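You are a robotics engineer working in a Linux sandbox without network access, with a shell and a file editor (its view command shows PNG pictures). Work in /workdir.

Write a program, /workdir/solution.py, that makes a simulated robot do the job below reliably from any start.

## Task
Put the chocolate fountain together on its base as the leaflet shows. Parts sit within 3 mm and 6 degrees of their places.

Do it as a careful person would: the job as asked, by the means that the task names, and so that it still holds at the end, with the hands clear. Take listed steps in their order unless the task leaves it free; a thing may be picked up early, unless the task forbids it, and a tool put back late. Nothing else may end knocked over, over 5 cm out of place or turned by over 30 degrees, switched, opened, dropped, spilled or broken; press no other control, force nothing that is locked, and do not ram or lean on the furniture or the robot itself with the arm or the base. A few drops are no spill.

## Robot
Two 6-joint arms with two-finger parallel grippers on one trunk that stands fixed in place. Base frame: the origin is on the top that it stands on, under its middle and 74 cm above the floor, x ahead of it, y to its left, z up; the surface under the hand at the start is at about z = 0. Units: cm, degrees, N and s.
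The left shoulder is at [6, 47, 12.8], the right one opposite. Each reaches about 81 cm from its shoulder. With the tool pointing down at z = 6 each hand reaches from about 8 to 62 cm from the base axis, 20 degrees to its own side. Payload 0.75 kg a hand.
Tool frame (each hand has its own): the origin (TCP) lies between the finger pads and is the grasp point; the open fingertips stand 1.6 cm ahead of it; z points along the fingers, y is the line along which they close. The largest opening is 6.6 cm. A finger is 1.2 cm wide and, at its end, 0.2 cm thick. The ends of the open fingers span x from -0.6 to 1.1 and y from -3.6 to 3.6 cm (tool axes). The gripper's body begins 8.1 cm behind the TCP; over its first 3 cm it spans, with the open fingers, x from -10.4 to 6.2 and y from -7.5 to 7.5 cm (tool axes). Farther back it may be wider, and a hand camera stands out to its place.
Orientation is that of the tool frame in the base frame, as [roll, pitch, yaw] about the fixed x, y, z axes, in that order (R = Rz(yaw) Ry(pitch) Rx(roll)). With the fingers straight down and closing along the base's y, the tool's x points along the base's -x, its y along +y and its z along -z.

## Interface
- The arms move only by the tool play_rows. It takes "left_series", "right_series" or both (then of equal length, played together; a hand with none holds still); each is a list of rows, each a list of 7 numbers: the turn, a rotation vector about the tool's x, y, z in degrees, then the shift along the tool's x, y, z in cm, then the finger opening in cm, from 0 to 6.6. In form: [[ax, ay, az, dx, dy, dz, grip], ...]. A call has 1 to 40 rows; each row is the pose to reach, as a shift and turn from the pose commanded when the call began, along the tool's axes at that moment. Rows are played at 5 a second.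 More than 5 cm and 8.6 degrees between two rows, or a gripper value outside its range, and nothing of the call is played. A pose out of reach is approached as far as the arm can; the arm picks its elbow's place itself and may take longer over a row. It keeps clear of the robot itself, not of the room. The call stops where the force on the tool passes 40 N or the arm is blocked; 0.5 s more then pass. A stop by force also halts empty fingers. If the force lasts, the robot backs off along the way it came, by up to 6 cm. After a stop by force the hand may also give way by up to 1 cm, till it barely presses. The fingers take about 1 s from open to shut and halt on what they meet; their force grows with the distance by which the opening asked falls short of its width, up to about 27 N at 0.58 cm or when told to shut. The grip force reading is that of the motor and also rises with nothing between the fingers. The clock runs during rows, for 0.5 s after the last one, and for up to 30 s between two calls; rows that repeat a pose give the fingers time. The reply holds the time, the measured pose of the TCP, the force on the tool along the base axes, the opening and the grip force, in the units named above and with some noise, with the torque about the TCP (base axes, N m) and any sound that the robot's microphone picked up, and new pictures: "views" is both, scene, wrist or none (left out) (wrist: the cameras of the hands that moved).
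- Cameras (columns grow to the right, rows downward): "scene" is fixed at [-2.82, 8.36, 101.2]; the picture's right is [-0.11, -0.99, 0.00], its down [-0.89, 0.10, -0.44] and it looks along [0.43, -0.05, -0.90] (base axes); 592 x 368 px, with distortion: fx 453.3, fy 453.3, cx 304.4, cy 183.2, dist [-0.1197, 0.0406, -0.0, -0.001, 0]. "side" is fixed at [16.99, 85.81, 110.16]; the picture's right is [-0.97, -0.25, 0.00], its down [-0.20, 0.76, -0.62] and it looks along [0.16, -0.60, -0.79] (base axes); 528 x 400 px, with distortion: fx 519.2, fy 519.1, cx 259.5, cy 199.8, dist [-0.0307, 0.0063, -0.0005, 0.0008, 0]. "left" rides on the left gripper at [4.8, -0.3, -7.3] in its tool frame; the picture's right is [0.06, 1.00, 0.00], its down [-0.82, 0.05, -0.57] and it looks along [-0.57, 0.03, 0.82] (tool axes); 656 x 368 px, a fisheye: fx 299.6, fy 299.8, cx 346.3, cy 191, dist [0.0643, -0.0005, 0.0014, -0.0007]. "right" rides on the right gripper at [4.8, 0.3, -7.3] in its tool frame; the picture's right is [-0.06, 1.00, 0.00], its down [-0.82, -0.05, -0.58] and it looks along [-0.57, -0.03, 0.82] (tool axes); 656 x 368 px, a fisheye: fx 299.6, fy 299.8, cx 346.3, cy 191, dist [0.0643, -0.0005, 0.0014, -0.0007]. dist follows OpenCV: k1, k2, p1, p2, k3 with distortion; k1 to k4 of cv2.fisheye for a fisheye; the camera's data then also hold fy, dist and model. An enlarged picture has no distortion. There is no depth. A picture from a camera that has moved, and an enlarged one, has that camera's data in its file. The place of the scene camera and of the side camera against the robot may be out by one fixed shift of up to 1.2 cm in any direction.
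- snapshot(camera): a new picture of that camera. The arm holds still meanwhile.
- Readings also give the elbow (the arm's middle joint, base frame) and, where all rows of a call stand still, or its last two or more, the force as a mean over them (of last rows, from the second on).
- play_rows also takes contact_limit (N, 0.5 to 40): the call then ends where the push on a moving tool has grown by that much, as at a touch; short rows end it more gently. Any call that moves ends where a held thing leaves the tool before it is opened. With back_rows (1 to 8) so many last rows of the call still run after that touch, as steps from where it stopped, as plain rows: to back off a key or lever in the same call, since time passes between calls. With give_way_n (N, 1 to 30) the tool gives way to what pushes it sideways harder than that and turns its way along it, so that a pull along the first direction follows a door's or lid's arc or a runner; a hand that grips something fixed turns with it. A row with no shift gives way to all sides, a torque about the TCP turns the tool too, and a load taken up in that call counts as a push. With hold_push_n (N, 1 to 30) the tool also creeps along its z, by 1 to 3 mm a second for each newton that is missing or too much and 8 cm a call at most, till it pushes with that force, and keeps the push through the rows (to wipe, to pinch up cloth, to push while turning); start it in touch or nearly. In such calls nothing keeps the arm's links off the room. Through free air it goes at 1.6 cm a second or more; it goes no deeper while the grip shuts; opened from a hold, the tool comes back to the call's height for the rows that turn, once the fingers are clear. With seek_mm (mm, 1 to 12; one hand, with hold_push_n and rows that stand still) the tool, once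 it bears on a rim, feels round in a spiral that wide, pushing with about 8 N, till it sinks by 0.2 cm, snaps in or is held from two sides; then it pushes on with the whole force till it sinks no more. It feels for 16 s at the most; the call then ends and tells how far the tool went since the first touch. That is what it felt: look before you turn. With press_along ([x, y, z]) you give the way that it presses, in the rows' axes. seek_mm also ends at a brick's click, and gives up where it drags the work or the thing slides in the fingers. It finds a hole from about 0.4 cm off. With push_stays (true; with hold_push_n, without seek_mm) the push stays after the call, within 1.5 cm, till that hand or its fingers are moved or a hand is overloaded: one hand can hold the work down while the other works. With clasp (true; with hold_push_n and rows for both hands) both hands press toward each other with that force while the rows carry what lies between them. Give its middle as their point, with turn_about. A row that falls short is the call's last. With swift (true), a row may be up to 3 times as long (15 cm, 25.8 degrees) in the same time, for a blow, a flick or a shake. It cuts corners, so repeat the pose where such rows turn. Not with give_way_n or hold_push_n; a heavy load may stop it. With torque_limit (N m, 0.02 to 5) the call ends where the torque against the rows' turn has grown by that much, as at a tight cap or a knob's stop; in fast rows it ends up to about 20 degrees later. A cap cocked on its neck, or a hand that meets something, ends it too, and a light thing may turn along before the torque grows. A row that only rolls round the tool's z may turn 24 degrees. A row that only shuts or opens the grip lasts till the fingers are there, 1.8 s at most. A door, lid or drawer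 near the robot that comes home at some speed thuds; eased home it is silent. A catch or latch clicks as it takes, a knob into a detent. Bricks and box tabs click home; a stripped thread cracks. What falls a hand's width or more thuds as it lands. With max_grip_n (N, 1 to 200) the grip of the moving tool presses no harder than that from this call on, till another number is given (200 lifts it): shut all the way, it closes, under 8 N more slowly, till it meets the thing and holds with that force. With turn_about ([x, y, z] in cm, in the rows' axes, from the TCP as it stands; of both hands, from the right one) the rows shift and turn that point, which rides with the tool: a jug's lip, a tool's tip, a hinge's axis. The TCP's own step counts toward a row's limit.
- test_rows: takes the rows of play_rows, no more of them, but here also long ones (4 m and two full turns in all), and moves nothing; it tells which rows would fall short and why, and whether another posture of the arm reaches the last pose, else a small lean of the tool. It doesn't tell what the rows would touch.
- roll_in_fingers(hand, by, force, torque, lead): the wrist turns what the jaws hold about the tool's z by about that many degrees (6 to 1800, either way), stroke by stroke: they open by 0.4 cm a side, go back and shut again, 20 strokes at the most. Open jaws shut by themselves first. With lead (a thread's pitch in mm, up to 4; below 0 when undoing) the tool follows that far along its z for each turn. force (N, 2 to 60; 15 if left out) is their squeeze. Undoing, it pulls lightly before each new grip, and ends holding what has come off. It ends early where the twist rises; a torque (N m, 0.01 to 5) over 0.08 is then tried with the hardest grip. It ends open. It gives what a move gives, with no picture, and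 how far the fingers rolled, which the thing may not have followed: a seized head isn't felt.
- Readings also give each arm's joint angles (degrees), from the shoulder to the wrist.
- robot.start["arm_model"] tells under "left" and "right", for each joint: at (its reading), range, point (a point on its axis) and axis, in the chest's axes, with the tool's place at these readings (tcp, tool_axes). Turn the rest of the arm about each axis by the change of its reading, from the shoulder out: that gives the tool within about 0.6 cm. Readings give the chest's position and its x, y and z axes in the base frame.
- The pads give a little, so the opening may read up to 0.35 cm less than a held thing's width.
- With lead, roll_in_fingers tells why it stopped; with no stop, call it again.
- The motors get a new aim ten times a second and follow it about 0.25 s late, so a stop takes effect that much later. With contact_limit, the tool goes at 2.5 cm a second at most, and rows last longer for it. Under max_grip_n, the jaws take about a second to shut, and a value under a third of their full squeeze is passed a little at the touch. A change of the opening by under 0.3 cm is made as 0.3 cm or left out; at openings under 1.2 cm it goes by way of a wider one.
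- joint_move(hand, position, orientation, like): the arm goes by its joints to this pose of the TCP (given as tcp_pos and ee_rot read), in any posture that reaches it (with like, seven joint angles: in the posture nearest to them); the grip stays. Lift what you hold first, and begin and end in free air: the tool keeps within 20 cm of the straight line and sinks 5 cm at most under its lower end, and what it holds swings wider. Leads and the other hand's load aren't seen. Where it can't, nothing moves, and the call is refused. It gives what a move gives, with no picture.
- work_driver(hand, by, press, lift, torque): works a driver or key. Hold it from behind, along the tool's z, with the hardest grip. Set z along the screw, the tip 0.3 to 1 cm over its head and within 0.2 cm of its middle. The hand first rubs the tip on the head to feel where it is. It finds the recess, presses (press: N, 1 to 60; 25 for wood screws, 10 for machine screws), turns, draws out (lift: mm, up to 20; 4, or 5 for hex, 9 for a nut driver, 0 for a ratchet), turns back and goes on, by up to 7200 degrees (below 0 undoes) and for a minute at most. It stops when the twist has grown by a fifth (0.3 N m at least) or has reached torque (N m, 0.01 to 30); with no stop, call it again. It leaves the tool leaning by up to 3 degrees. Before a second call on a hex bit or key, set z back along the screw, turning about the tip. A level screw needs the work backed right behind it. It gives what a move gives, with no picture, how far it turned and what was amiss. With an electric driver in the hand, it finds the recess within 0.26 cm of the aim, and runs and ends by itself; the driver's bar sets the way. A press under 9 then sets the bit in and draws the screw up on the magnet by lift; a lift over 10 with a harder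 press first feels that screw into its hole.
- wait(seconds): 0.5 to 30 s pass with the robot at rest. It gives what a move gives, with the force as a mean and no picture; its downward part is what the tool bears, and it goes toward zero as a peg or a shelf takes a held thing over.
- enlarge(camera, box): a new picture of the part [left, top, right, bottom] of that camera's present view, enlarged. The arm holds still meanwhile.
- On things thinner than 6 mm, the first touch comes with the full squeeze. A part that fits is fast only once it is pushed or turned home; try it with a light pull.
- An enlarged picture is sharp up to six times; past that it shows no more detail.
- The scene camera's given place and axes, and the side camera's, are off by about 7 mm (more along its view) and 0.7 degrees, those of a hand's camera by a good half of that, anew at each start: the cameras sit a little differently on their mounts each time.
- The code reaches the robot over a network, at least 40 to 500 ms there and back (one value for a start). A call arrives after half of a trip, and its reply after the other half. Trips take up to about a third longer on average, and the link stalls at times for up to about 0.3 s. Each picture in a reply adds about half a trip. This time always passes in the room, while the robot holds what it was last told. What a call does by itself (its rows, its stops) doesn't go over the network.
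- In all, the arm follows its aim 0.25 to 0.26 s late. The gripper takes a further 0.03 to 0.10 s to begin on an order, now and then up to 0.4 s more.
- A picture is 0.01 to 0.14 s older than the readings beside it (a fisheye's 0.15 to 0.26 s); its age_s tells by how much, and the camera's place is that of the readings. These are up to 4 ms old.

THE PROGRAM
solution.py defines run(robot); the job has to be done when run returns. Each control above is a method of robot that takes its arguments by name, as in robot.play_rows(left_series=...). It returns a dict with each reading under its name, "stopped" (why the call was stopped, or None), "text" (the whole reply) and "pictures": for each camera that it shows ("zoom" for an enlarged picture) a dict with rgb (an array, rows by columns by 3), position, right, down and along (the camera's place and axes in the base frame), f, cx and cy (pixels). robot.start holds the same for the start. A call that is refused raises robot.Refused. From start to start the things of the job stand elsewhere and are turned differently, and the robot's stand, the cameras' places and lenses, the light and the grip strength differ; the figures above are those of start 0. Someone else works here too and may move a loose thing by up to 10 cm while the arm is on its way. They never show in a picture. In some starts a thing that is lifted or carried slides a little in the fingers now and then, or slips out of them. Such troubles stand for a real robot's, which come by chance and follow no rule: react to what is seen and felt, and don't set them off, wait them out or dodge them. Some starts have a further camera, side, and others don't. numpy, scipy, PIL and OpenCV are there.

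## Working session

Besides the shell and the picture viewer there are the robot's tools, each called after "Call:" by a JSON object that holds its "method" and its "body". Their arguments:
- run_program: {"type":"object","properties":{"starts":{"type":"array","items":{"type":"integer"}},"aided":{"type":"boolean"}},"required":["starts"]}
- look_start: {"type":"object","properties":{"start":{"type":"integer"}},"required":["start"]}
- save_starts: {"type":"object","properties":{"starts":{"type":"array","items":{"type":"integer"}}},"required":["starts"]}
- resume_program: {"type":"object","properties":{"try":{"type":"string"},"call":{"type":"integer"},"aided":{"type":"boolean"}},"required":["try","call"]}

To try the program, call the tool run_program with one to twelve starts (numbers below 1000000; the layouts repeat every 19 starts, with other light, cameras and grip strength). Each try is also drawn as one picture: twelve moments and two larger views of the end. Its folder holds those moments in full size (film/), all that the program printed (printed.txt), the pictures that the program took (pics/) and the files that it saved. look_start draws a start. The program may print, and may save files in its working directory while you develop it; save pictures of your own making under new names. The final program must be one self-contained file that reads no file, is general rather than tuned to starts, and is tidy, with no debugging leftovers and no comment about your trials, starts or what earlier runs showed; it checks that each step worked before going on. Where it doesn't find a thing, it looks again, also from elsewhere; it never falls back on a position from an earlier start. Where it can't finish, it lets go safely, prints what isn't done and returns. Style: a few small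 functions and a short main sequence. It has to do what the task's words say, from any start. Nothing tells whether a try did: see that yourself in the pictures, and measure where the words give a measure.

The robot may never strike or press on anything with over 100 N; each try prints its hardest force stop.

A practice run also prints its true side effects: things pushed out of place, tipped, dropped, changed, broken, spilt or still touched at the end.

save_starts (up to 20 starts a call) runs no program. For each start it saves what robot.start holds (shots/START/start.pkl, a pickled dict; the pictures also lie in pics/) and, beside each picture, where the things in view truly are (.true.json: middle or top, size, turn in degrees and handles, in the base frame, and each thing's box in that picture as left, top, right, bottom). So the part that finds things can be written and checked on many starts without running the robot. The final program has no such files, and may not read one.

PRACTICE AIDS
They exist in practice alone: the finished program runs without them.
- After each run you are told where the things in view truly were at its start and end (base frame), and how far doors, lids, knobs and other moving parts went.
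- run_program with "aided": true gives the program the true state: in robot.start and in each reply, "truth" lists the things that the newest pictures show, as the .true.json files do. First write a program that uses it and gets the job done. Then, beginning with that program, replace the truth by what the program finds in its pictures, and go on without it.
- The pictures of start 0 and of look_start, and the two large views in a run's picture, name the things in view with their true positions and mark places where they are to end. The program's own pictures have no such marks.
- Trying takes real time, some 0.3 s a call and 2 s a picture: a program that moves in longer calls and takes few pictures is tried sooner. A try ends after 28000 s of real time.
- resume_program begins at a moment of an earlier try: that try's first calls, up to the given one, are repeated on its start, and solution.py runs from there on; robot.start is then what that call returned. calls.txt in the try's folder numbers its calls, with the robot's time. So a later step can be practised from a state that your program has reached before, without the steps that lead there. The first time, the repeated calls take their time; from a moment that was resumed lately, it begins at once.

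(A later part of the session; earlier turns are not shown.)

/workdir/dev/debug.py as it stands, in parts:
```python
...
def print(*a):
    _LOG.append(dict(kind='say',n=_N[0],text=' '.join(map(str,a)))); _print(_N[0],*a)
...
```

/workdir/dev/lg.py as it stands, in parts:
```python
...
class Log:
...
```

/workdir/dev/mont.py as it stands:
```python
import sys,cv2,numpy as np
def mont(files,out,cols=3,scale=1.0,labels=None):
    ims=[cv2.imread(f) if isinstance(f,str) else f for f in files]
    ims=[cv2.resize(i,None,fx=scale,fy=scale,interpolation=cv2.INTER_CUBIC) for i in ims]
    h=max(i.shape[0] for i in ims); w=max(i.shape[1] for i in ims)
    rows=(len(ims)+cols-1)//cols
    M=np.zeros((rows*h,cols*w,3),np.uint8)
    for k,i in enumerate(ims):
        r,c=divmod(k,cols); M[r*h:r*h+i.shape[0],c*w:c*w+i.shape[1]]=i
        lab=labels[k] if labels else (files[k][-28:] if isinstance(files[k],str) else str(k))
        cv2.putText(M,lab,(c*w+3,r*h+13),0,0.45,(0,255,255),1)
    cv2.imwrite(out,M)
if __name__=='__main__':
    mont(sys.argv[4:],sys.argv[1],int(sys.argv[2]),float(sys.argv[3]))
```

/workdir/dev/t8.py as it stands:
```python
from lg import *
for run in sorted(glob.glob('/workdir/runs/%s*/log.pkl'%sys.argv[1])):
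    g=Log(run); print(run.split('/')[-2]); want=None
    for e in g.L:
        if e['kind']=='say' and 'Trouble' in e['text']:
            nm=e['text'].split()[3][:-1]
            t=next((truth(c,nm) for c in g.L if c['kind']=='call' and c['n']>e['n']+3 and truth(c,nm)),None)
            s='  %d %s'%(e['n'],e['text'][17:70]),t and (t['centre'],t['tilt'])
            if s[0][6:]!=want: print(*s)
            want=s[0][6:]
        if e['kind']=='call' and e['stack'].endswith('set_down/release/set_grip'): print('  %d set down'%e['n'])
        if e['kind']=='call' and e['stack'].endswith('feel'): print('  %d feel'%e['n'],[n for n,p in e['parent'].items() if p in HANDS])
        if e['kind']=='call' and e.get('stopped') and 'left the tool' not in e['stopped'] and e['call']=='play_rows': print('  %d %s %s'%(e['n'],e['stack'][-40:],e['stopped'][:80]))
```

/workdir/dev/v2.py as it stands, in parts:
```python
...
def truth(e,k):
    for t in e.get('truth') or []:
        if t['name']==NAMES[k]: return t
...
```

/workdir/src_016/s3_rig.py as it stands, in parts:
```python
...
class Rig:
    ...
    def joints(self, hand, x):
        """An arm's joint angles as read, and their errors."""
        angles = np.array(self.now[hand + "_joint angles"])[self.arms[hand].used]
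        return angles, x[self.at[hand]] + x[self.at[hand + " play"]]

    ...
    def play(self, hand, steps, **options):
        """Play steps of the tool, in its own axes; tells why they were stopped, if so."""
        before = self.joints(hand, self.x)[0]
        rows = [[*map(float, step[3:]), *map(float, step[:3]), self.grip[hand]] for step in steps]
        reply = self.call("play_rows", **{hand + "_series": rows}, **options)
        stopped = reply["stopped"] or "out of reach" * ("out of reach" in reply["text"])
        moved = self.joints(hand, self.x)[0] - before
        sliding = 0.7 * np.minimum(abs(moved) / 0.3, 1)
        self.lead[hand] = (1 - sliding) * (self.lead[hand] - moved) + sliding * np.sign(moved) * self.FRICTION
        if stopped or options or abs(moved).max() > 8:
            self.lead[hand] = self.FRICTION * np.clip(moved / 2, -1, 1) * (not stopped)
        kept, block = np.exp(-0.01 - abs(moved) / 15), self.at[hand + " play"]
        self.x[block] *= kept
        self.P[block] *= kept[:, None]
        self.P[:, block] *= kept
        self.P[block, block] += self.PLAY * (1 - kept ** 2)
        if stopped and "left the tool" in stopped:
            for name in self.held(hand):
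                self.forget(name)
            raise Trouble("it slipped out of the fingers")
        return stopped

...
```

Call:
{"method": "run_program", "body": {"starts": [19,28,30,31,32,34,35,36], "aided": true}}

```text
start 19: the program ran to its end; ended at 1120 s after 622 calls; force stops 0; side effects: none; picture: runs/018_start19/film.png
truly, at the start (base frame, cm): chocolate fountain base middle [37.3, 8.8, 4.9], turned -88.0 degrees; fountain auger middle [41.7, 24.0, 8.9], turned -88.0 degrees; fountain tube middle [50.8, -4.0, 8.5], turned 89.0 degrees; large fountain tier middle [24.7, 28.8, 2.6], turned 11.0 degrees; medium fountain tier middle [30.6, -25.4, 2.6], turned -175.0 degrees; small fountain tier middle [49.5, -24.7, 2.6], turned 162.0 degrees; auger guide middle [46.7, 29.8, 1.9], turned -135.0 degrees; fountain crown middle [22.2, -3.2, 2.3], turned 143.0 degrees; blue parts board middle [36.4, 8.8, 1.2], turned -88.0 degrees; fountain leaflet middle [67.4, 20.9, 28.6], turned -97.0 degrees; waffle iron lid middle [72.0, -9.8, 24.2], turned to -0.0 degrees (shut 0.0, open 100.0); waffle iron middle [72.0, -11.5, 18.9], turned 180.0 degrees; waffle iron cord middle [68.0, -27.0, 16.9]; waffle iron plug middle [69.0, -32.3, 24.3], turned 180.0 degrees; waffle iron dial middle [77.8, -1.3, 18.9], turned to 0.0 degrees (shut 0.0, open 90.0)
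truly, at the end (base frame, cm): chocolate fountain base middle [38.9, 10.2, 4.9], turned -87.0 degrees; fountain auger middle [38.9, 10.2, 13.9], turned -88.0 degrees; fountain tube middle [38.9, 10.1, 13.5], turned 148.0 degrees; large fountain tier middle [38.9, 10.1, 11.7], turned 10.0 degrees; medium fountain tier middle [39.0, 10.2, 14.9], turned -176.0 degrees; small fountain tier middle [39.0, 10.1, 18.1], turned -129.0 degrees; auger guide middle [38.9, 10.1, 21.3], turned -163.0 degrees; fountain crown middle [38.9, 10.1, 21.4], turned -151.0 degrees
truly, parts that move: waffle iron lid turns from 0 (shut) to 100 (open) degrees: -0 at the start, -0 to -0 on the way, -0 at the end; waffle iron dial turns from 0 (shut) to 90 (open) degrees: 0 at the start, 0 to 0 on the way, 0 at the end; top baking drawer slides from 0 (shut) to 392 (open) mm: 0 at the start, 0 to 0 on the way, 0 at the end
134 Trouble with the tube: it slipped out of the fingers.
165 Trouble with the tube: the arm met something or came to its limit.
622 The fountain is assembled.
622 calls 622 pics 269 cpu 198 clock 1119.9

start 28: the program ran to its end; ended at 800 s after 495 calls; force stops 0; side effects: none; picture: runs/018_start28/film.png
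truly, at the start (base frame, cm): chocolate fountain base middle [40.2, 5.5, 4.9], turned -176.0 degrees; fountain auger middle [41.9, 23.8, 8.9], turned -90.0 degrees; fountain tube middle [46.1, -8.4, 8.5], turned 115.0 degrees; large fountain tier middle [33.5, 43.6, 2.6], turned 8.0 degrees; medium fountain tier middle [30.5, -19.2, 2.6], turned -90.0 degrees; small fountain tier middle [44.7, -18.1, 2.6], turned -161.0 degrees; auger guide middle [35.9, 18.2, 1.9], turned 125.0 degrees; fountain crown middle [25.0, -8.0, 2.8], turned 107.0 degrees; blue parts board middle [36.0, 8.8, 1.2], turned -90.0 degrees; fountain leaflet middle [67.3, 18.9, 28.6], turned -87.0 degrees; waffle iron cord middle [68.0, -27.0, 16.9]; waffle iron lid middle [72.0, -9.9, 24.2], turned to -0.0 degrees (shut 0.0, open 100.0); waffle iron plug middle [69.0, -32.3, 24.3], turned 180.0 degrees; waffle iron middle [72.0, -11.6, 18.9], turned 180.0 degrees
truly, at the end (base frame, cm): chocolate fountain base middle [40.2, 5.5, 4.9], turned -176.0 degrees; fountain auger middle [40.2, 5.5, 13.9], turned -177.0 degrees; fountain tube middle [40.2, 5.5, 13.5], turned 130.0 degrees; large fountain tier middle [40.2, 5.5, 11.7], turned -37.0 degrees; medium fountain tier middle [40.2, 5.5, 14.9], turned -45.0 degrees; small fountain tier middle [40.2, 5.5, 18.1], turned -101.0 degrees; auger guide middle [40.2, 5.5, 21.3], turned 156.0 degrees; fountain crown middle [40.2, 5.5, 21.4], turned 107.0 degrees
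truly, parts that move: waffle iron lid turns from 0 (shut) to 100 (open) degrees: -0 at the start, -0 to -0 on the way, -0 at the end; waffle iron dial turns from 0 (shut) to 90 (open) degrees: 0 at the start, 0 to 0 on the way, 0 at the end; top baking drawer slides from 0 (shut) to 392 (open) mm: 0 at the start, 0 to 0 on the way, 0 at the end
495 The fountain is assembled.
495 calls 495 pics 211 cpu 137 clock 800.1

start 30: the program ran to its end; ended at 472 s after 347 calls; force stops 0; side effects: none; picture: runs/018_start30/film.png
truly, at the start (base frame, cm): chocolate fountain base middle [29.6, 6.0, 4.9], turned -79.0 degrees; fountain auger middle [37.8, 20.5, 8.9], turned -91.0 degrees; fountain tube middle [33.9, -10.6, 8.5], turned -118.0 degrees; large fountain tier middle [19.0, 33.9, 2.6], turned -167.0 degrees; medium fountain tier middle [25.6, -28.1, 2.6], turned -96.0 degrees; small fountain tier middle [42.7, -32.2, 2.3], turned -59.0 degrees; auger guide middle [46.0, 25.3, 1.4], turned -75.0 degrees; fountain crown middle [26.0, -9.4, 2.8], turned -91.0 degrees; blue parts board middle [31.6, 5.5, 1.2], turned -91.0 degrees; fountain leaflet middle [61.9, 16.2, 28.6], turned -89.0 degrees; waffle iron lid middle [67.0, -14.9, 24.2], turned to -0.0 degrees (shut 0.0, open 100.0); waffle iron middle [67.0, -16.6, 18.9], turned 180.0 degrees; waffle iron cord middle [63.0, -32.0, 16.9]; waffle iron plug middle [64.0, -37.3, 24.3], turned 180.0 degrees; waffle iron dial middle [72.8, -6.3, 18.9], turned to 0.0 degrees (shut 0.0, open 90.0)
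truly, at the end (base frame, cm): chocolate fountain base middle [29.6, 6.0, 4.9], turned -79.0 degrees; fountain auger middle [26.8, 24.6, 2.2], turned 135.0 degrees; fountain tube middle [33.9, -10.6, 8.5], turned -118.0 degrees; large fountain tier middle [19.0, 33.9, 2.6], turned -167.0 degrees; medium fountain tier middle [25.6, -28.1, 2.6], turned -96.0 degrees; small fountain tier middle [42.7, -32.2, 2.3], turned -59.0 degrees; auger guide middle [46.0, 25.3, 1.4], turned -75.0 degrees; fountain crown middle [26.0, -9.4, 2.8], turned -91.0 degrees; waffle iron plug middle [64.0, -37.3, 24.3], turned 180.0 degrees
truly, parts that move: waffle iron lid turns from 0 (shut) to 100 (open) degrees: -0 at the start, -0 to -0 on the way, -0 at the end; waffle iron dial turns from 0 (shut) to 90 (open) degrees: 0 at the start, 0 to 0 on the way, 0 at the end; top baking drawer slides from 0 (shut) to 392 (open) mm: 0 at the start, 0 to 0 on the way, 0 at the end; second baking drawer slides from 0 (shut) to 392 (open) mm: 0 at the start, 0 to 0 on the way, 0 at the end
74 Trouble with the auger: it slipped out of the fingers.
106 Trouble with the auger: the arm met something or came to its limit.
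115 Trouble with the auger: no hand can get at it.
141 Trouble with the auger: no hand can get at it.
167 Trouble with the auger: no hand can get at it.
195 Trouble with the auger: the arm met something or came to its limit.
243 Trouble with the auger: no hand can get at it.
272 Trouble with the auger: the arm met something or came to its limit.
328 Trouble with the auger: the arm met something or came to its limit.
332 Trouble with the auger: the arm met something or came to its limit.
335 Trouble with the auger: the arm met something or came to its limit.
347 Not put on: auger, tube, large, medium, small, guide, crown
347 calls 347 pics 265 cpu 201 clock 472.3

start 31: the program ran to its end; ended at 978 s after 583 calls; force stops 0; side effects: none; picture: runs/018_start31/film.png
truly, at the start (base frame, cm): chocolate fountain base middle [35.3, 14.2, 4.9], turned -87.0 degrees; fountain auger middle [39.5, 29.5, 8.9], turned -87.0 degrees; fountain tube middle [43.6, -4.0, 8.5], turned 90.0 degrees; large fountain tier middle [33.3, 39.6, 2.6], turned -16.0 degrees; medium fountain tier middle [29.6, -19.7, 2.6], turned 87.0 degrees; small fountain tier middle [45.2, -22.0, 2.6], turned 64.0 degrees; auger guide middle [34.7, 27.3, 1.9], turned 22.0 degrees; fountain crown middle [29.1, -6.6, 2.8], turned -93.0 degrees; blue parts board middle [34.3, 14.2, 1.2], turned -87.0 degrees; fountain leaflet middle [66.3, 19.9, 28.6], turned -90.0 degrees; waffle iron lid middle [72.0, -9.9, 24.2], turned to -0.0 degrees (shut 0.0, open 100.0); waffle iron middle [72.0, -11.6, 18.9], turned 180.0 degrees; waffle iron cord middle [68.0, -27.0, 16.9]; waffle iron plug middle [69.0, -32.3, 24.3], turned 180.0 degrees; waffle iron dial middle [77.8, -1.3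, 18.9], turned to 0.0 degrees (shut 0.0, open 90.0)
truly, at the end (base frame, cm): chocolate fountain base middle [35.3, 14.2, 4.9], turned -87.0 degrees; fountain auger middle [35.3, 14.2, 13.9], turned -92.0 degrees; fountain tube middle [35.3, 14.2, 13.5], turned 106.0 degrees; large fountain tier middle [35.3, 14.1, 11.7], turned -36.0 degrees; medium fountain tier middle [35.3, 14.2, 14.9], turned 72.0 degrees; small fountain tier middle [35.3, 14.2, 18.1], turned 154.0 degrees; auger guide middle [35.3, 14.2, 21.3], turned 14.0 degrees; fountain crown middle [35.4, 14.2, 21.4], turned -93.0 degrees
truly, parts that move: waffle iron lid turns from 0 (shut) to 100 (open) degrees: -0 at the start, -0 to -0 on the way, -0 at the end; waffle iron dial turns from 0 (shut) to 90 (open) degrees: 0 at the start, 0 to 0 on the way, 0 at the end; top baking drawer slides from 0 (shut) to 392 (open) mm: 0 at the start, 0 to 0 on the way, 0 at the end
445 Trouble with the guide: it slipped out of the fingers.
583 The fountain is assembled.
583 calls 583 pics 251 cpu 147 clock 977.8

start 32: the program ran to its end; ended at 711 s after 515 calls; force stops 0; side effects: none; picture: runs/018_start32/film.png
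truly, at the start (base frame, cm): chocolate fountain base middle [31.2, 5.2, 4.9], turned -89.0 degrees; fountain auger middle [36.0, 20.2, 8.9], turned -89.0 degrees; fountain tube middle [37.7, -12.1, 8.5], turned -165.0 degrees; large fountain tier middle [35.2, 34.9, 2.6], turned -148.0 degrees; medium fountain tier middle [24.5, -20.1, 2.6], turned 172.0 degrees; small fountain tier middle [40.1, -26.4, 2.6], turned -14.0 degrees; auger guide middle [42.2, 19.3, 1.9], turned -52.0 degrees; fountain crown middle [24.9, -9.9, 2.8], turned -89.0 degrees; blue parts board middle [30.2, 5.2, 1.2], turned -89.0 degrees; fountain leaflet middle [60.1, 21.0, 28.6], turned -86.0 degrees; waffle iron cord middle [63.0, -27.0, 16.9]; waffle iron lid middle [67.0, -9.9, 24.2], turned to -0.0 degrees (shut 0.0, open 100.0); waffle iron middle [67.0, -11.6, 18.9], turned 180.0 degrees; waffle iron plug middle [64.0, -32.3, 24.3], turned 180.0 degrees; bread at home book middle [60.6, -26.6, -3.5], turned 0.0 degrees
truly, at the end (base frame, cm): chocolate fountain base middle [31.2, 5.2, 4.9], turned -89.0 degrees; fountain auger middle [31.2, 5.2, 13.9], turned -89.0 degrees; fountain tube middle [31.3, 5.2, 13.5], turned -150.0 degrees; large fountain tier middle [31.3, 5.2, 11.7], turned -162.0 degrees; medium fountain tier middle [31.3, 5.2, 14.9], turned -143.0 degrees; small fountain tier middle [31.3, 5.2, 18.1], turned 61.0 degrees; auger guide middle [31.2, 5.2, 21.3], turned -54.0 degrees; fountain crown middle [31.3, 5.3, 21.4], turned -118.0 degrees
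truly, parts that move: waffle iron lid turns from 0 (shut) to 100 (open) degrees: -0 at the start, -0 to -0 on the way, -0 at the end; waffle iron dial turns from 0 (shut) to 90 (open) degrees: 0 at the start, 0 to 0 on the way, 0 at the end; top baking drawer slides from 0 (shut) to 392 (open) mm: 0 at the start, 0 to 0 on the way, 0 at the end; second baking drawer slides from 0 (shut) to 392 (open) mm: 0 at the start, 0 to 0 on the way, 0 at the end
515 The fountain is assembled.
515 calls 515 pics 220 cpu 138 clock 710.4

start 34: the program ran to its end; ended at 829 s after 504 calls; force stops 0; side effects: none; picture: runs/018_start34/film.png
truly, at the start (base frame, cm): chocolate fountain base middle [37.8, 4.7, 4.9], turned -173.0 degrees; fountain auger middle [36.6, 18.5, 8.9], turned -89.0 degrees; fountain tube middle [45.4, -15.8, 8.4], turned -131.0 degrees; large fountain tier middle [32.6, 36.7, 2.6], turned -81.0 degrees; medium fountain tier middle [25.6, -24.6, 2.6], turned -89.0 degrees; small fountain tier middle [40.8, -27.0, 2.6], turned 3.0 degrees; auger guide middle [38.5, 23.6, 1.9], turned 141.0 degrees; fountain crown middle [20.2, -11.5, 2.8], turned -19.0 degrees; blue parts board middle [30.8, 3.5, 1.2], turned -89.0 degrees; fountain leaflet middle [60.0, 15.3, 28.6], turned -96.0 degrees; waffle iron lid middle [67.0, -14.8, 24.2], turned to -0.0 degrees (shut 0.0, open 100.0); waffle iron cord middle [63.0, -32.0, 16.9]; waffle iron middle [67.0, -16.5, 18.9], turned 180.0 degrees; waffle iron plug middle [64.0, -37.3, 24.3], turned 180.0 degrees; waffle iron dial middle [72.8, -6.3, 18.9], turned to 0.0 degrees (shut 0.0, open 90.0)
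truly, at the end (base frame, cm): chocolate fountain base middle [37.8, 4.7, 4.9], turned -173.0 degrees; fountain auger middle [37.8, 4.6, 13.9], turned -84.0 degrees; fountain tube middle [37.8, 4.6, 13.5], turned -101.0 degrees; large fountain tier middle [37.8, 4.6, 11.7], turned -111.0 degrees; medium fountain tier middle [37.8, 4.6, 14.9], turned -47.0 degrees; small fountain tier middle [37.9, 4.6, 18.1], turned 76.0 degrees; auger guide middle [37.8, 4.6, 21.3], turned 140.0 degrees; fountain crown middle [37.8, 4.6, 21.4], turned 12.0 degrees; waffle iron plug middle [64.0, -37.3, 24.3], turned 180.0 degrees
truly, parts that move: waffle iron lid turns from 0 (shut) to 100 (open) degrees: -0 at the start, -0 to -0 on the way, -0 at the end; waffle iron dial turns from 0 (shut) to 90 (open) degrees: 0 at the start, 0 to 0 on the way, 0 at the end; top baking drawer slides from 0 (shut) to 392 (open) mm: 0 at the start, 0 to 0 on the way, 0 at the end; second baking drawer slides from 0 (shut) to 392 (open) mm: 0 at the start, 0 to 0 on the way, 0 at the end
504 The fountain is assembled.
504 calls 504 pics 212 cpu 141 clock 829.2

start 35: the program ran to its end; ended at 771 s after 509 calls; force stops 0; side effects: none; picture: runs/018_start35/film.png
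truly, at the start (base frame, cm): chocolate fountain base middle [37.2, 8.2, 4.9], turned -92.0 degrees; fountain auger middle [42.7, 23.1, 8.9], turned -92.0 degrees; fountain tube middle [36.6, -6.4, 8.5], turned 144.0 degrees; large fountain tier middle [42.2, 40.0, 2.6], turned 114.0 degrees; medium fountain tier middle [28.5, -26.8, 2.6], turned 117.0 degrees; small fountain tier middle [43.3, -16.6, 2.6], turned -169.0 degrees; auger guide middle [31.2, 23.5, 1.9], turned -92.0 degrees; fountain crown middle [44.6, -29.9, 2.8], turned -90.0 degrees; blue parts board middle [36.2, 8.3, 1.2], turned -92.0 degrees; fountain leaflet middle [67.4, 20.4, 28.6], turned -92.0 degrees; waffle iron cord middle [68.0, -27.0, 16.9]; waffle iron lid middle [72.0, -9.9, 24.2], turned to -0.0 degrees (shut 0.0, open 100.0); waffle iron middle [72.0, -11.6, 18.9], turned 180.0 degrees; waffle iron plug middle [69.0, -32.3, 24.3], turned 180.0 degrees; bread at home book middle [65.6, -26.6, -3.5], turned 0.0 degrees
truly, at the end (base frame, cm): chocolate fountain base middle [37.2, 8.2, 4.9], turned -92.0 degrees; fountain auger middle [37.2, 8.2, 13.9], turned -93.0 degrees; fountain tube middle [37.2, 8.3, 13.5], turned 128.0 degrees; large fountain tier middle [37.3, 8.2, 11.7], turned 83.0 degrees; medium fountain tier middle [37.3, 8.3, 14.9], turned 102.0 degrees; small fountain tier middle [37.2, 8.3, 18.1], turned -115.0 degrees; auger guide middle [37.2, 8.3, 21.3], turned -92.0 degrees; fountain crown middle [37.2, 8.3, 21.4], turned -15.0 degrees
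truly, parts that move: waffle iron lid turns from 0 (shut) to 100 (open) degrees: -0 at the start, -0 to -0 on the way, -0 at the end; waffle iron dial turns from 0 (shut) to 90 (open) degrees: 0 at the start, 0 to 0 on the way, 0 at the end; top baking drawer slides from 0 (shut) to 392 (open) mm: 0 at the start, 0 to 0 on the way, 0 at the end
509 The fountain is assembled.
509 calls 509 pics 215 cpu 148 clock 771.0

start 36: the program ran to its end; ended at 777 s after 560 calls; force stops 0; side effects: none; picture: runs/018_start36/film.png
truly, at the start (base frame, cm): chocolate fountain base middle [34.2, 4.5, 4.9], turned 14.0 degrees; fountain auger middle [41.1, 19.3, 8.9], turned -88.0 degrees; fountain tube middle [36.8, -11.1, 8.5], turned 87.0 degrees; large fountain tier middle [25.1, 33.1, 2.6], turned -47.0 degrees; medium fountain tier middle [30.2, -26.1, 2.6], turned 53.0 degrees; small fountain tier middle [46.3, -21.6, 2.6], turned 17.0 degrees; auger guide middle [33.7, 18.9, 1.9], turned -31.0 degrees; fountain crown middle [26.9, -12.4, 2.8], turned 5.0 degrees; blue parts board middle [35.5, 4.1, 1.2], turned -88.0 degrees; fountain leaflet middle [64.7, 22.5, 28.6], turned -93.0 degrees; waffle iron cord middle [68.0, -27.0, 16.9]; waffle iron plug middle [69.0, -32.3, 24.3], turned 180.0 degrees; waffle iron lid middle [72.0, -9.9, 24.2], turned to -0.0 degrees (shut 0.0, open 100.0); waffle iron middle [72.0, -11.6, 18.9], turned 180.0 degrees
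truly, at the end (base frame, cm): chocolate fountain base middle [34.2, 4.5, 4.9], turned 14.0 degrees; fountain auger middle [34.2, 4.5, 13.9], turned -167.0 degrees; fountain tube middle [34.2, 4.5, 13.5], turned 103.0 degrees; large fountain tier middle [34.2, 4.6, 11.7], turned -78.0 degrees; medium fountain tier middle [34.2, 4.6, 14.9], turned 38.0 degrees; small fountain tier middle [34.1, 4.6, 18.1], turned 93.0 degrees; auger guide middle [34.2, 4.5, 21.3], turned -29.0 degrees; fountain crown middle [34.2, 4.5, 21.4], turned 5.0 degrees
truly, parts that move: waffle iron lid turns from 0 (shut) to 100 (open) degrees: -0 at the start, -0 to -0 on the way, -0 at the end; waffle iron dial turns from 0 (shut) to 90 (open) degrees: 0 at the start, 0 to 0 on the way, 0 at the end; top baking drawer slides from 0 (shut) to 392 (open) mm: 0 at the start, 0 to 0 on the way, 0 at the end
560 The fountain is assembled.
560 calls 560 pics 258 cpu 169 clock 776.8
```

```bash
cd /workdir/dev; python3 t8.py 018; cat > t9.py <<'EOF'
from lg import *
for run in sorted(glob.glob('/workdir/runs/%s*/log.pkl'%sys.argv[1])):
    g=Log(run)
    for e in g.L:
        if e['kind']=='call' and e['call']=='play_rows' and (e['stopped'] or 'out of reach' in e['text']):
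            h=[k for k in e['args'] if k.endswith('series')][0][:-7]
            print(run.split('/')[-2],e['n'],e['stack'][-45:],'|',(e['stopped'] or e['text'][e['text'].index('out of reach')+44:])[:230].replace('\n',' '),'|',e[h+'_joint angles'],np.round(e['state'][h][:3,3],1))
EOF
python3 t9.py 018; python3 lg.py 018_start30 68 200 call,say | cut -c1-170 | head -50
```

```text
018_start19
  134 tube: it slipped out of the fingers. ([32.0, -1.8, 3.3], 90)
  165 tube: the arm met something or came to its limit. ([32.0, -1.8, 3.3], 90)
018_start28
018_start30
  74 auger: it slipped out of the fingers. ([42.1, 17.2, 2.2], 90)
  106 auger: the arm met something or came to its limit. ([42.1, 17.2, 2.2], 90)
  115 auger: no hand can get at it. ([42.1, 17.2, 2.2], 90)
  195 auger: the arm met something or came to its limit. ([42.1, 17.2, 2.2], 90)
  243 auger: no hand can get at it. ([42.1, 17.2, 2.2], 90)
  272 auger: the arm met something or came to its limit. ([42.1, 17.2, 2.2], 90)
018_start31
  445 guide: it slipped out of the fingers. ([34.5, 27.5, 1.9], 0)
018_start32
018_start34
  429 feel ['guide']
  436 feel ['guide']
018_start35
018_start36
018_start19 134 mount/advance/place/travel/move | stopped in row 10 (right hand): the held thing left the tool; the commanded pose is now the measured one | [60.8, 25.2, 0.0, 46.8, -43.6, 79.5, 60.5] [44.1 -5.4 35.1]
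018_start19 164 mount/advance/pick/approach/travel/move | an: row 17 (row 17: joint 6 at its end (1 is at the shoulder); short by 0.9 cm and 2.0 degrees) right_tcp_pos: [25.79, -56.6, 27.41] right_ee_rot: [173.1, -1.3, 151.0] right_wrist_force: [0.0, -0.2, -0.1] right_ft_torque: [0.0, -0 | [56.4, -22.2, 0.0, 127.5, -9.5, 50.8, 174.9] [25.3 21.8 16.9]
018_start30 74 mount/advance/place/travel/move | stopped in row 5 (left hand): the held thing left the tool; the commanded pose is now the measured one | [45.7, -7.0, 0.0, 104.7, -7.7, 62.8, 34.2] [35.1 21.7 20.5]
018_start30 105 mount/advance/pick/approach/travel/move | an: row 22 (row 22: joint 6 at its end (1 is at the shoulder); short by 0.6 cm and 2.0 degrees) right_tcp_pos: [24.19, -56.67, 27.62] right_ee_rot: [-179.9, -2.5, 152.4] right_wrist_force: [-0.8, 1.2, 0.1] right_ft_torque: [0.04,  | [37.6, -8.2, 0.0, 99.1, -2.6, 72.4, 175.2] [36.4 25.7 23.5]
018_start30 194 mount/advance/pick/approach/travel/move | an: row 22 (row 22: joint 6 at its end (1 is at the shoulder); short by 0.7 cm and 2.0 degrees) right_tcp_pos: [24.2, -56.68, 27.61] right_ee_rot: [-179.9, -2.5, 152.3] right_wrist_force: [0.4, -0.3, 0.0] right_ft_torque: [0.02, 0 | [36.3, -4.2, 0.0, 112.4, -1.6, 59.4, 175.3] [35.8 26.5 14.1]
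018_start30 271 mount/advance/pick/approach/travel/move | an: row 24 (row 24: joint 6 at its end (1 is at the shoulder); short by 0.4 cm and 1.0 degrees) right_tcp_pos: [24.2, -56.68, 27.61] right_ee_rot: [-179.9, -2.5, 152.3] right_wrist_force: [0.1, -0.5, -0.1] right_ft_torque: [0.02,  | [32.1, -5.0, 0.0, 104.8, 7.5, 66.4, 175.3] [36.7 25.8 18.5]
018_start30 327 mount/advance/place/travel/move | an: row 20 (row 20: joint 6 at its end (1 is at the shoulder); short by 0.3 cm and 2.0 degrees) right_tcp_pos: [24.2, -56.68, 27.61] right_ee_rot: [-179.9, -2.5, 152.3] right_wrist_force: [0.2, 0.1, 0.7] right_ft_torque: [0.01, -0 | [32.5, 11.7, 0.0, 90.0, 47.5, 95.2, 174.9] [28.8 15.7 21. ]
018_start30 331 mount/advance/place/travel/move | an: row 5 (row 5: joint 6 at its end (1 is at the shoulder); short by 0.7 cm and 6.0 degrees) right_tcp_pos: [24.2, -56.68, 27.61] right_ee_rot: [-179.9, -2.5, 152.3] right_wrist_force: [0.8, -0.3, 0.1] right_ft_torque: [-0.04, 0. | [32.5, 10.9, 0.0, 89.8, 47.7, 95.2, 175.3] [28.7 15.7 21.7]
018_start30 334 mount/advance/place/travel/move | an: row 5 (row 5: joint 6 at its end (1 is at the shoulder); short by 0.6 cm and 6.0 degrees) right_tcp_pos: [24.2, -56.68, 27.61] right_ee_rot: [-179.9, -2.5, 152.3] right_wrist_force: [0.5, -0.4, 0.2] right_ft_torque: [0.04, 0.0 | [32.9, 12.3, 0.0, 90.4, 48.1, 95.0, 175.1] [28.6 15.4 20.7]
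018_start31 445 mount/advance/place/travel/move | stopped in row 12 (left hand): the held thing left the tool; the commanded pose is now the measured one | [19.1, -3.0, 0.0, 88.7, 28.2, 96.8, -93.7] [34.3 27.4 27.2]
 68 L k/approach/settle/move r2  c[-0.10 -0.27 0.36] p[37.56 20.98 10.24] F[2 -1 1] g4.60  
 69 L k/approach/settle/move r2  c[0.14 -0.33 0.70] p[37.39 20.98 10.22] F[0 1 -3] g4.60  
 70 L k/approach/settle/move r2  c[0.16 -0.03 0.15] p[37.58 20.94 10.50] F[-1 1 -1] g4.60  
 71 L /advance/pick/set_grip r2  c[0.00 0.00 0.00] p[37.62 20.95 10.54] F[-1 -0 0] g2.30  
 72 L ount/advance/pick/move r7  c[-0.13 -0.16 3.52] p[37.36 21.01 13.68] F[-0 -1 -3] g2.30 aug[10.69 12.54 -1.90] t0.6 
 74 L ance/place/travel/move r5  c[-2.84 0.16 6.57] p[35.05 21.70 20.45] F[1 0 -2] g0.00 aug[8.67 13.60 4.82] t1.1 stopped in row 5 (left hand): the held thing left the t
 74 >>> Trouble with the auger: it slipped out of the fingers.
 75 L nt/recover/let_go/move r2  c[-0.00 0.00 -0.00] p[35.06 21.72 20.44] F[0 0 -0] g0.00  
 76 L ecover/let_go/set_grip r2  c[0.00 0.00 0.00] p[35.03 21.69 20.44] F[-0 1 -0] g4.64  
 77 L nt/recover/let_go/move r8  c[-3.69 0.34 8.97] p[31.94 22.74 28.74] F[-0 -1 -2] g4.64  
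 78 L stock/park/travel/move r11 c[-25.54 22.84 4.88] p[25.58 56.85 27.45] F[-2 -1 -2] g4.64  
105 L k/approach/travel/move r29 c[33.77 23.26 -0.88] p[36.37 25.72 23.54] F[-3 1 -1] g4.64  
106 L k/approach/travel/move r5  c[-0.19 4.38 1.04] p[35.57 29.56 24.04] F[3 -2 1] g4.64  
106 >>> Trouble with the auger: the arm met something or came to its limit.
107 L stock/park/travel/move r21 c[26.99 4.96 9.65] p[25.65 57.01 27.36] F[-1 -1 -2] g4.64  
115 >>> Trouble with the auger: no hand can get at it.
141 >>> Trouble with the auger: no hand can get at it.
167 >>> Trouble with the auger: no hand can get at it.
194 L k/approach/travel/move r29 c[35.22 21.65 -13.44] p[35.81 26.50 14.07] F[-3 2 0] g4.64  
195 L k/approach/travel/move r5  c[-0.09 4.12 2.21] p[35.02 30.16 15.92] F[2 -2 -1] g4.64  
195 >>> Trouble with the auger: the arm met something or came to its limit.
196 L stock/park/travel/move r21 c[25.44 2.99 16.84] p[25.95 57.13 27.99] F[-2 -1 -2] g4.64  
```

View /workdir/runs/018_start30/film.png

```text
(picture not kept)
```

```bash
cd /workdir/dev; cat t1.py; cat fake.py | head -60; python3 - <<'EOF'
from lg import *
g=Log('018_start19'); last=None
for e in g.L:
    if e['kind']=='call' and e.get('truth'):
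        t=truth(e,'base')
        if t and t['centre']!=last: print(e['n'],e['stack'][-50:],t['centre']); last=t['centre']
EOF
```

```text
from fake import *
n=int(sys.argv[1]); name=sys.argv[2]
R=Fake(n); rig=Rig(R)
for k in ['base',*PARTS]: rig.put(k,None,tpose(R.th[NAMES[k]]),doubt(1,1)); print(k,rig.where(k)[:3,3].round(1))
for k,t in R.th.items():
    if k not in NAMES.values(): print(k,t.get('centre'),t.get('size'))
w=[t for k,t in R.th.items() if k.startswith('waffle iron lid')]; rig.counter=w[0]['centre'][0]-19 if w else 53
print(rig.counter)
rig.put("pin", "base", rig.where("base") @ pose(UP * 5), doubt(0.01, [0.1, 0.1, 26]))
for k in PARTS:
    if k==name: break
    rig.put(k,'base',rig.where(PARTS[k].onto)@pose(UP*PARTS[k].seat),doubt(.1,.1))
T=rig.where(name)
on=dict.fromkeys(product(HANDS,range(-70,71,10)),0)
g=sorted(grasps(rig,name,T,on))
for c,h,l,b in g[:12]:
    G=T@grasp(name,b,l); room=Room(rig,h,[name],opening(name),others=[])
    print(round(c,2),h,l,b,[round(room.arm.strain(P),2) for P in [G, backed(G, 5), backed(G, 10), shifted(G, UP * 8)]],[round(room.crowding([P]),2) for P in [G, backed(G, 5), backed(G, 10), shifted(G, UP * 8)]])
"""kinematic stand-in for the robot: no pictures (fits are stubbed), to shake out planning bugs"""
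from v2 import *
import time
class Fake:
    def __init__(s,n):
        s.start=pickle.load(open(f'/workdir/shots/{n}/start.pkl','rb')); s.arms={h:Arm(s.start,h) for h in HANDS}
        s.q={h:s.arms[h].rest.copy() for h in HANDS}; s.gap=dict.fromkeys(HANDS,6.6); s.width=0; s.worst=[]; s.clock=0
        s.th={}
        for f in glob.glob(f'/workdir/shots/{n}/pics/*.true.json'):
            for t in json.load(open(f))['things']: s.th[t['name']]=t
    def reply(s):
        r={'stopped':None,'clock':s.clock,'text':''}
        for h in HANDS:
            T=s.arms[h].reach(s.q[h])[0]; r[h+'_tcp_pos']=T[:3,3]; r[h+'_ee_rot']=Rotation.from_matrix(T[:3,:3]).as_euler('xyz',degrees=True)
            r[h+'_joint angles']=list(np.insert(s.q[h],2,0)); r[h+'_finger_gap']=s.gap[h]; r[h+'_wrist_force']=[0,0,0]
        return r
    def play_rows(s,**kw):
        for h in HANDS:
            rows=kw.get(h+'_series')
            if rows:
                assert len(rows)<=40
                a=s.arms[h]; T0=a.reach(s.q[h])[0]; prev=np.eye(4); rg=np.array(s.start['arm_model'][h]['range'])[a.used]
                for r in rows:
                    D=pose(r[3:6],turn(r[:3])); o=offset(D,prev); prev=D
                    assert np.linalg.norm(o[:3])<=5 and np.linalg.norm(o[3:])<=8.6,o
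                    q=a.solve(T0@D,s.q[h]); s.worst.append((np.abs(q-s.q[h]).max(),np.minimum(q-rg[:,0],rg[:,1]-q).min(),q[2],abs(q[4]),h,q.round(0))); s.q[h]=q
                s.gap[h]=max(rows[-1][6],s.width); s.clock+=len(rows)/5+.5
        return s.reply()
def go(n,change=None,only=None):
    R=Fake(n); rig=Rig(R); Rig.look=lambda s,c,names,points=None,least=0: list(names); out=[]
    for k in ['base',*PARTS]: rig.put(k,None,tpose(R.th[NAMES[k]]),doubt(1,1))
    w=[t for k,t in R.th.items() if k.startswith('waffle iron lid')]; rig.counter=w[0]['centre'][0]-19 if w else 53
    rig.put("pin", "base", rig.where("base") @ pose(UP * 5), doubt(0.01, [0.1, 0.1, 26]))
    rig.posts.append((pose(rig.where('auger')[:3,3]),.5,1.4))
    def rep(k):
        w=R.worst; v=(max(x[0] for x in w),min(x[1] for x in w),min(x[2] for x in w),min(x[3] for x in w)); R.worst=[]
        out.append(k+''.join(' %s%.0f'%(a,b) for a,b,c in zip(('dq','lim','elb','j5:'),v,(v[0]>22,v[1]<10,v[2]<25,v[3]<20)) if c))
    G=advance.__globals__; gr=G['grasps']; last=[]; pg=G['plan_grasp']; lo=G['lower']; pl=Placing.lower
    def gr2(*a): f=gr(*a); last.append(min(f)[0]); return f
    def pg2(rig,k):
        del last[:]; c,h,l,b=pg(rig,k); R.width=grip(k,l)[1]-.1; out.append('%s%d c%.1f'%(h[0].upper(),l,last[0])+('/%.1f'%last[-1] if len(last)>1 else '')); return c,h,l,b
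    def low(s,height,step=.3):
        if height<s.part.seat: s.rig.move(s.hand,s.goal(s.part.seat)); return False
        return pl(s,height,step)
    def lo2(rig,hand,goal,done,step):
        if 'set_down' in goal.__qualname__: rig.move(hand,goal(1.2)); out.append('down%s'%rig.where(rig.held(hand)[0])[:3,3].round(0)+'t%.0f'%between(rig.where(rig.held(hand)[0])[:3,2],UP)); return False
        return lo(rig,hand,goal,done,step)
    G.update(grasps=gr2,plan_grasp=pg2,lower=lo2); Placing.lower=low
    for k in PARTS:
        if only and k!=only: rig.put(k,'base',rig.where(PARTS[k].onto)@pose(UP*PARTS[k].seat),doubt(.1,.1)); continue
        if change: rig.put(k,None,change(rig.where(k)),doubt(1,1))
        out.append('|'+k[:3])
        try:
            for _ in range(5):
                advance(rig,k)
                if seated(rig,k): break
            else: out.append('STUCK')
        except Trouble as t: out.append(str(t).upper()); break
        rep('')
        if only: break
1 mount/advance/take_stock/park/travel/move [37.3, 8.8, 4.9]
106 mount/advance/place/seat/look/look/picture [37.4, 8.8, 4.9]
184 mount/advance/pick/approach/settle/move [38.9, 10.0, 4.9]
185 mount/advance/pick/approach/settle/move [39.0, 10.1, 4.9]
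186 mount/advance/pick/approach/settle/move [38.9, 10.1, 4.9]
188 mount/advance/pick/approach/settle/move [39.0, 10.1, 4.9]
191 mount/advance/pick/move [38.9, 10.2, 4.9]
```

```bash
cd /workdir/dev; python3 lg.py 018_start19 172 194 call,say,see | cut -c1-170; python3 lg.py 018_start19 pic c6_a 420 177 179 181; cat v2.py | head -40
```

```text
172  see scene guide  ok (0.69) 0.68 n75   m0   d[0.02 0.05 -0.15][0.0 -0.0 0.0] err[-0.09 -0.31 -0.35] tilt 2.2/0
173  see scene tube   ok (0.56) 0.57 n236  m0   d[0.00 0.01 -0.08][0.0 0.1 0.0] err[-0.03 -0.35 -0.16] tilt 89.7/90
174 L k/approach/travel/move r21 c[-24.79 -44.02 -31.00] p[25.49 0.11 11.48] F[-0 4 0] g6.27  
175 L k/approach/travel/move r2  c[0.07 -0.51 0.15] p[25.58 -0.40 11.64] F[-1 5 0] g6.27  
176  see left  tube   ok  0.68 n540  m2   d[-0.21 -0.06 0.10][-0.1 -0.1 -0.7] err[-0.04 -0.28 -0.06] tilt 89.8/90
177 L nce/pick/approach/move r4  c[1.53 -0.07 -2.16] p[27.12 -0.81 10.09] F[1 -1 1] g6.27  
178  see left  tube   ok (0.68) 0.68 n580  m1   d[-0.06 0.01 0.00][0.0 -0.0 -0.1] err[-0.05 -0.27 -0.05] tilt 89.8/90
179 L nce/pick/approach/move r4  c[2.12 -0.94 -2.52] p[29.27 -1.26 7.07] F[-1 5 0] g6.27  
180  see left  tube   ok  0.72 n534  m0   d[-0.02 -0.03 0.02][-0.0 -0.0 -0.1] err[-0.05 -0.27 -0.05] tilt 89.8/90
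181 L nce/pick/approach/move r4  c[1.95 -0.75 -2.31] p[29.96 -2.72 5.11] F[-6 2 4] g6.23  
182 L k/approach/settle/move r4  c[1.79 0.62 -0.95] p[30.17 -2.97 4.18] F[-10 2 4] g6.23  
183 L k/approach/settle/move r4  c[1.58 0.96 1.00] p[30.25 -2.97 4.16] F[-8 -13 -1] g6.12  
184 L k/approach/settle/move r3  c[1.49 1.01 -0.02] p[32.05 -1.87 4.12] F[-6 -12 -2] g6.12  
185 L k/approach/settle/move r3  c[-1.04 -0.42 -0.20] p[32.10 -1.76 4.14] F[-6 -10 -2] g6.16  
186 L k/approach/settle/move r2  c[-0.39 -0.51 -0.13] p[32.02 -1.69 4.06] F[-7 -2 2] g6.23  
187 L k/approach/settle/move r2  c[-0.31 -0.25 -0.38] p[32.05 -1.78 4.13] F[-8 2 2] g6.23  
188 L k/approach/settle/move r2  c[-0.36 -0.01 -0.16] p[32.07 -1.80 4.15] F[-7 0 2] g6.23  
189 L k/approach/settle/move r2  c[-0.37 -0.11 -0.03] p[32.09 -1.81 4.14] F[-6 -3 2] g6.23  
190 L /advance/pick/set_grip r2  c[0.00 0.00 0.00] p[33.05 -1.40 4.15] F[-0 -3 4] g4.03  
191 L ount/advance/pick/move r9  c[0.86 -0.12 4.32] p[33.41 -0.92 6.19] F[-1 -2 -5] g4.03 tub[2.28 -11.92 4.02] t88.8 
192  see left  tube   JOLT(0.27) 0.68 n182  m11  d[0.76 0.79 -0.08][0.2 -0.4 -0.3] err[-0.09 -0.31 -0.10] tilt 89.0/90
193 L e/set_down/travel/move r5  c[-4.47 1.26 4.98] p[30.08 0.55 11.77] F[2 -5 -3] g4.03 tub[-0.20 -9.54 9.62] t89.9 
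194 L e/set_down/travel/move r14 c[-1.27 2.09 24.56] p[28.18 3.36 37.24] F[-1 4 -5] g4.03 tub[-2.20 -6.90 35.08] t89.9 
import sys,pickle,glob,json
sys.path.insert(0,'/workdir/dev'); sys.path.insert(0,'/workdir/src')
for _f in sorted(glob.glob('/workdir/src/s*.py')): exec(compile(open(_f).read(),_f,'exec'))
from mont import mont
np.set_printoptions(precision=3,suppress=True,linewidth=200)
NAMES={'base':'chocolate fountain base','auger':'fountain auger','tube':'fountain tube','large':'large fountain tier','medium':'medium fountain tier','small':'small fountain tier','guide':'auger guide','crown':'fountain crown'}
def draw(pic,things,crop=None,size=None,others=(),spacing=7,cols=((0,0,255),(0,255,0),(255,0,255),(0,255,255))):
    im=pic['rgb'][...,::-1].copy(); s=1; o=np.zeros(2)
    Q=[visible_edges(pic,sh,T,[t for t in things if t[0] is not sh]+list(others),spacing)[0] for sh,T in things]
    P=np.vstack(Q) if Q else np.zeros((0,2))
    if size and not len(P): return cv2.resize(im,(size,size))
    if crop is not None and len(P):
        c=(P.min(0)+P.max(0))/2; r=(P.max(0)-P.min(0)).max()/2+crop; s=size/(2*r); o=c-r
        im=cv2.warpAffine(im,np.array([[s,0,-o[0]*s],[0,s,-o[1]*s]]),(size,size),flags=cv2.INTER_CUBIC)
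    for k,P in enumerate(Q):
        for p in np.clip((P-o)*s,-9,9999): cv2.circle(im,(int(round(p[0]*8)),int(round(p[1]*8))),7,cols[k%4],-1,cv2.LINE_AA,3)
    return im
def truth(e,k):
    for t in e.get('truth') or []:
        if t['name']==NAMES[k]: return t
def tpose(t): return pose(np.array(t['centre'])-UP*t['size'][2]/2,turn(UP*t['yaw']))
def load(n): return pickle.load(open('/workdir/runs/%s/log.pkl'%n,'rb'))
def pic(e): return list(e['pictures'].values())[0]
def bundle(build,th,views,sd,rounds=(4,3,2,1.5,1.2,1,1),say=True):
    """build(th)->shape; views: [picture,T,others]; generic finite differences by nearest edge points"""
    from scipy.spatial import cKDTree
    th=np.array(th,float); sd=np.array(sd,float); n=len(th); Ts=[v[1] for v in views]
    for blur in rounds:
        sh=build(th); var=[build(th+e*sd*0.1) for e in np.eye(n)]; D=[]
        for (p,_,oth),T in zip(views,Ts):
            px,nr,flow,J=visible_edges(p,sh,T,oth,5); eye=apply(np.linalg.inv(T),p['position']); st=5*np.linalg.norm(apply(T,sh.corners.mean(0))-p['position'])/p['f']
            e0=sh.edges(eye,st); k=cKDTree(project(p,apply(T,e0[:,:3]))).query(px)[1]; q=e0[k]; G=np.zeros((len(px),n))
            for j,v in enumerate(var):
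                e1=v.edges(eye,st/4); d,m=cKDTree(e1*[1,1,1,.3,.3,.3]).query(q*[1,1,1,.3,.3,.3]); dv=e1[m,:3]-q[:,:3]; dv-=e1[m,3:]*np.sum(dv*e1[m,3:],1)[:,None]
                G[:,j]=np.where(np.linalg.norm(dv,axis=1)<0.05,np.sum((dv@T[:3,:3].T)*J[:,:3],1),0)/(sd[j]*0.1)
            D.append((J,G,*crossings(p,px,nr,16)))
        N=n+6*len(D); d=np.zeros(N)
        for it in range(8):
            H=np.diag(np.r_[1/sd**2,np.tile([1,1,1,.1,.1,.01],len(D))]); g=np.zeros(N)
            for j,(J,G,sure,where) in enumerate(D):Traceback (most recent call last):
  File "/workdir/dev/lg.py", line 39, in <module>
    if sys.argv[2]=='pic': mont([g.over(abs(int(n)),int(sys.argv[4]),int(n)<0) for n in sys.argv[5:]],'/workdir/view/%s.png'%sys.argv[3],max(1300//int(sys.argv[4]),1),1,labels=sys.argv[5:])
                                 ~~~~~~^^^^^^^^^^^^^^^^^^^^^^^^^^^^^^^^^^^^^^^
  File "/workdir/dev/lg.py", line 14, in over
    es=s.sees(n,n); p=s.pic(es[0]['pic']); im=p['rgb'][...,::-1].copy()
                            ~~^^^
IndexError: list index out of range
```

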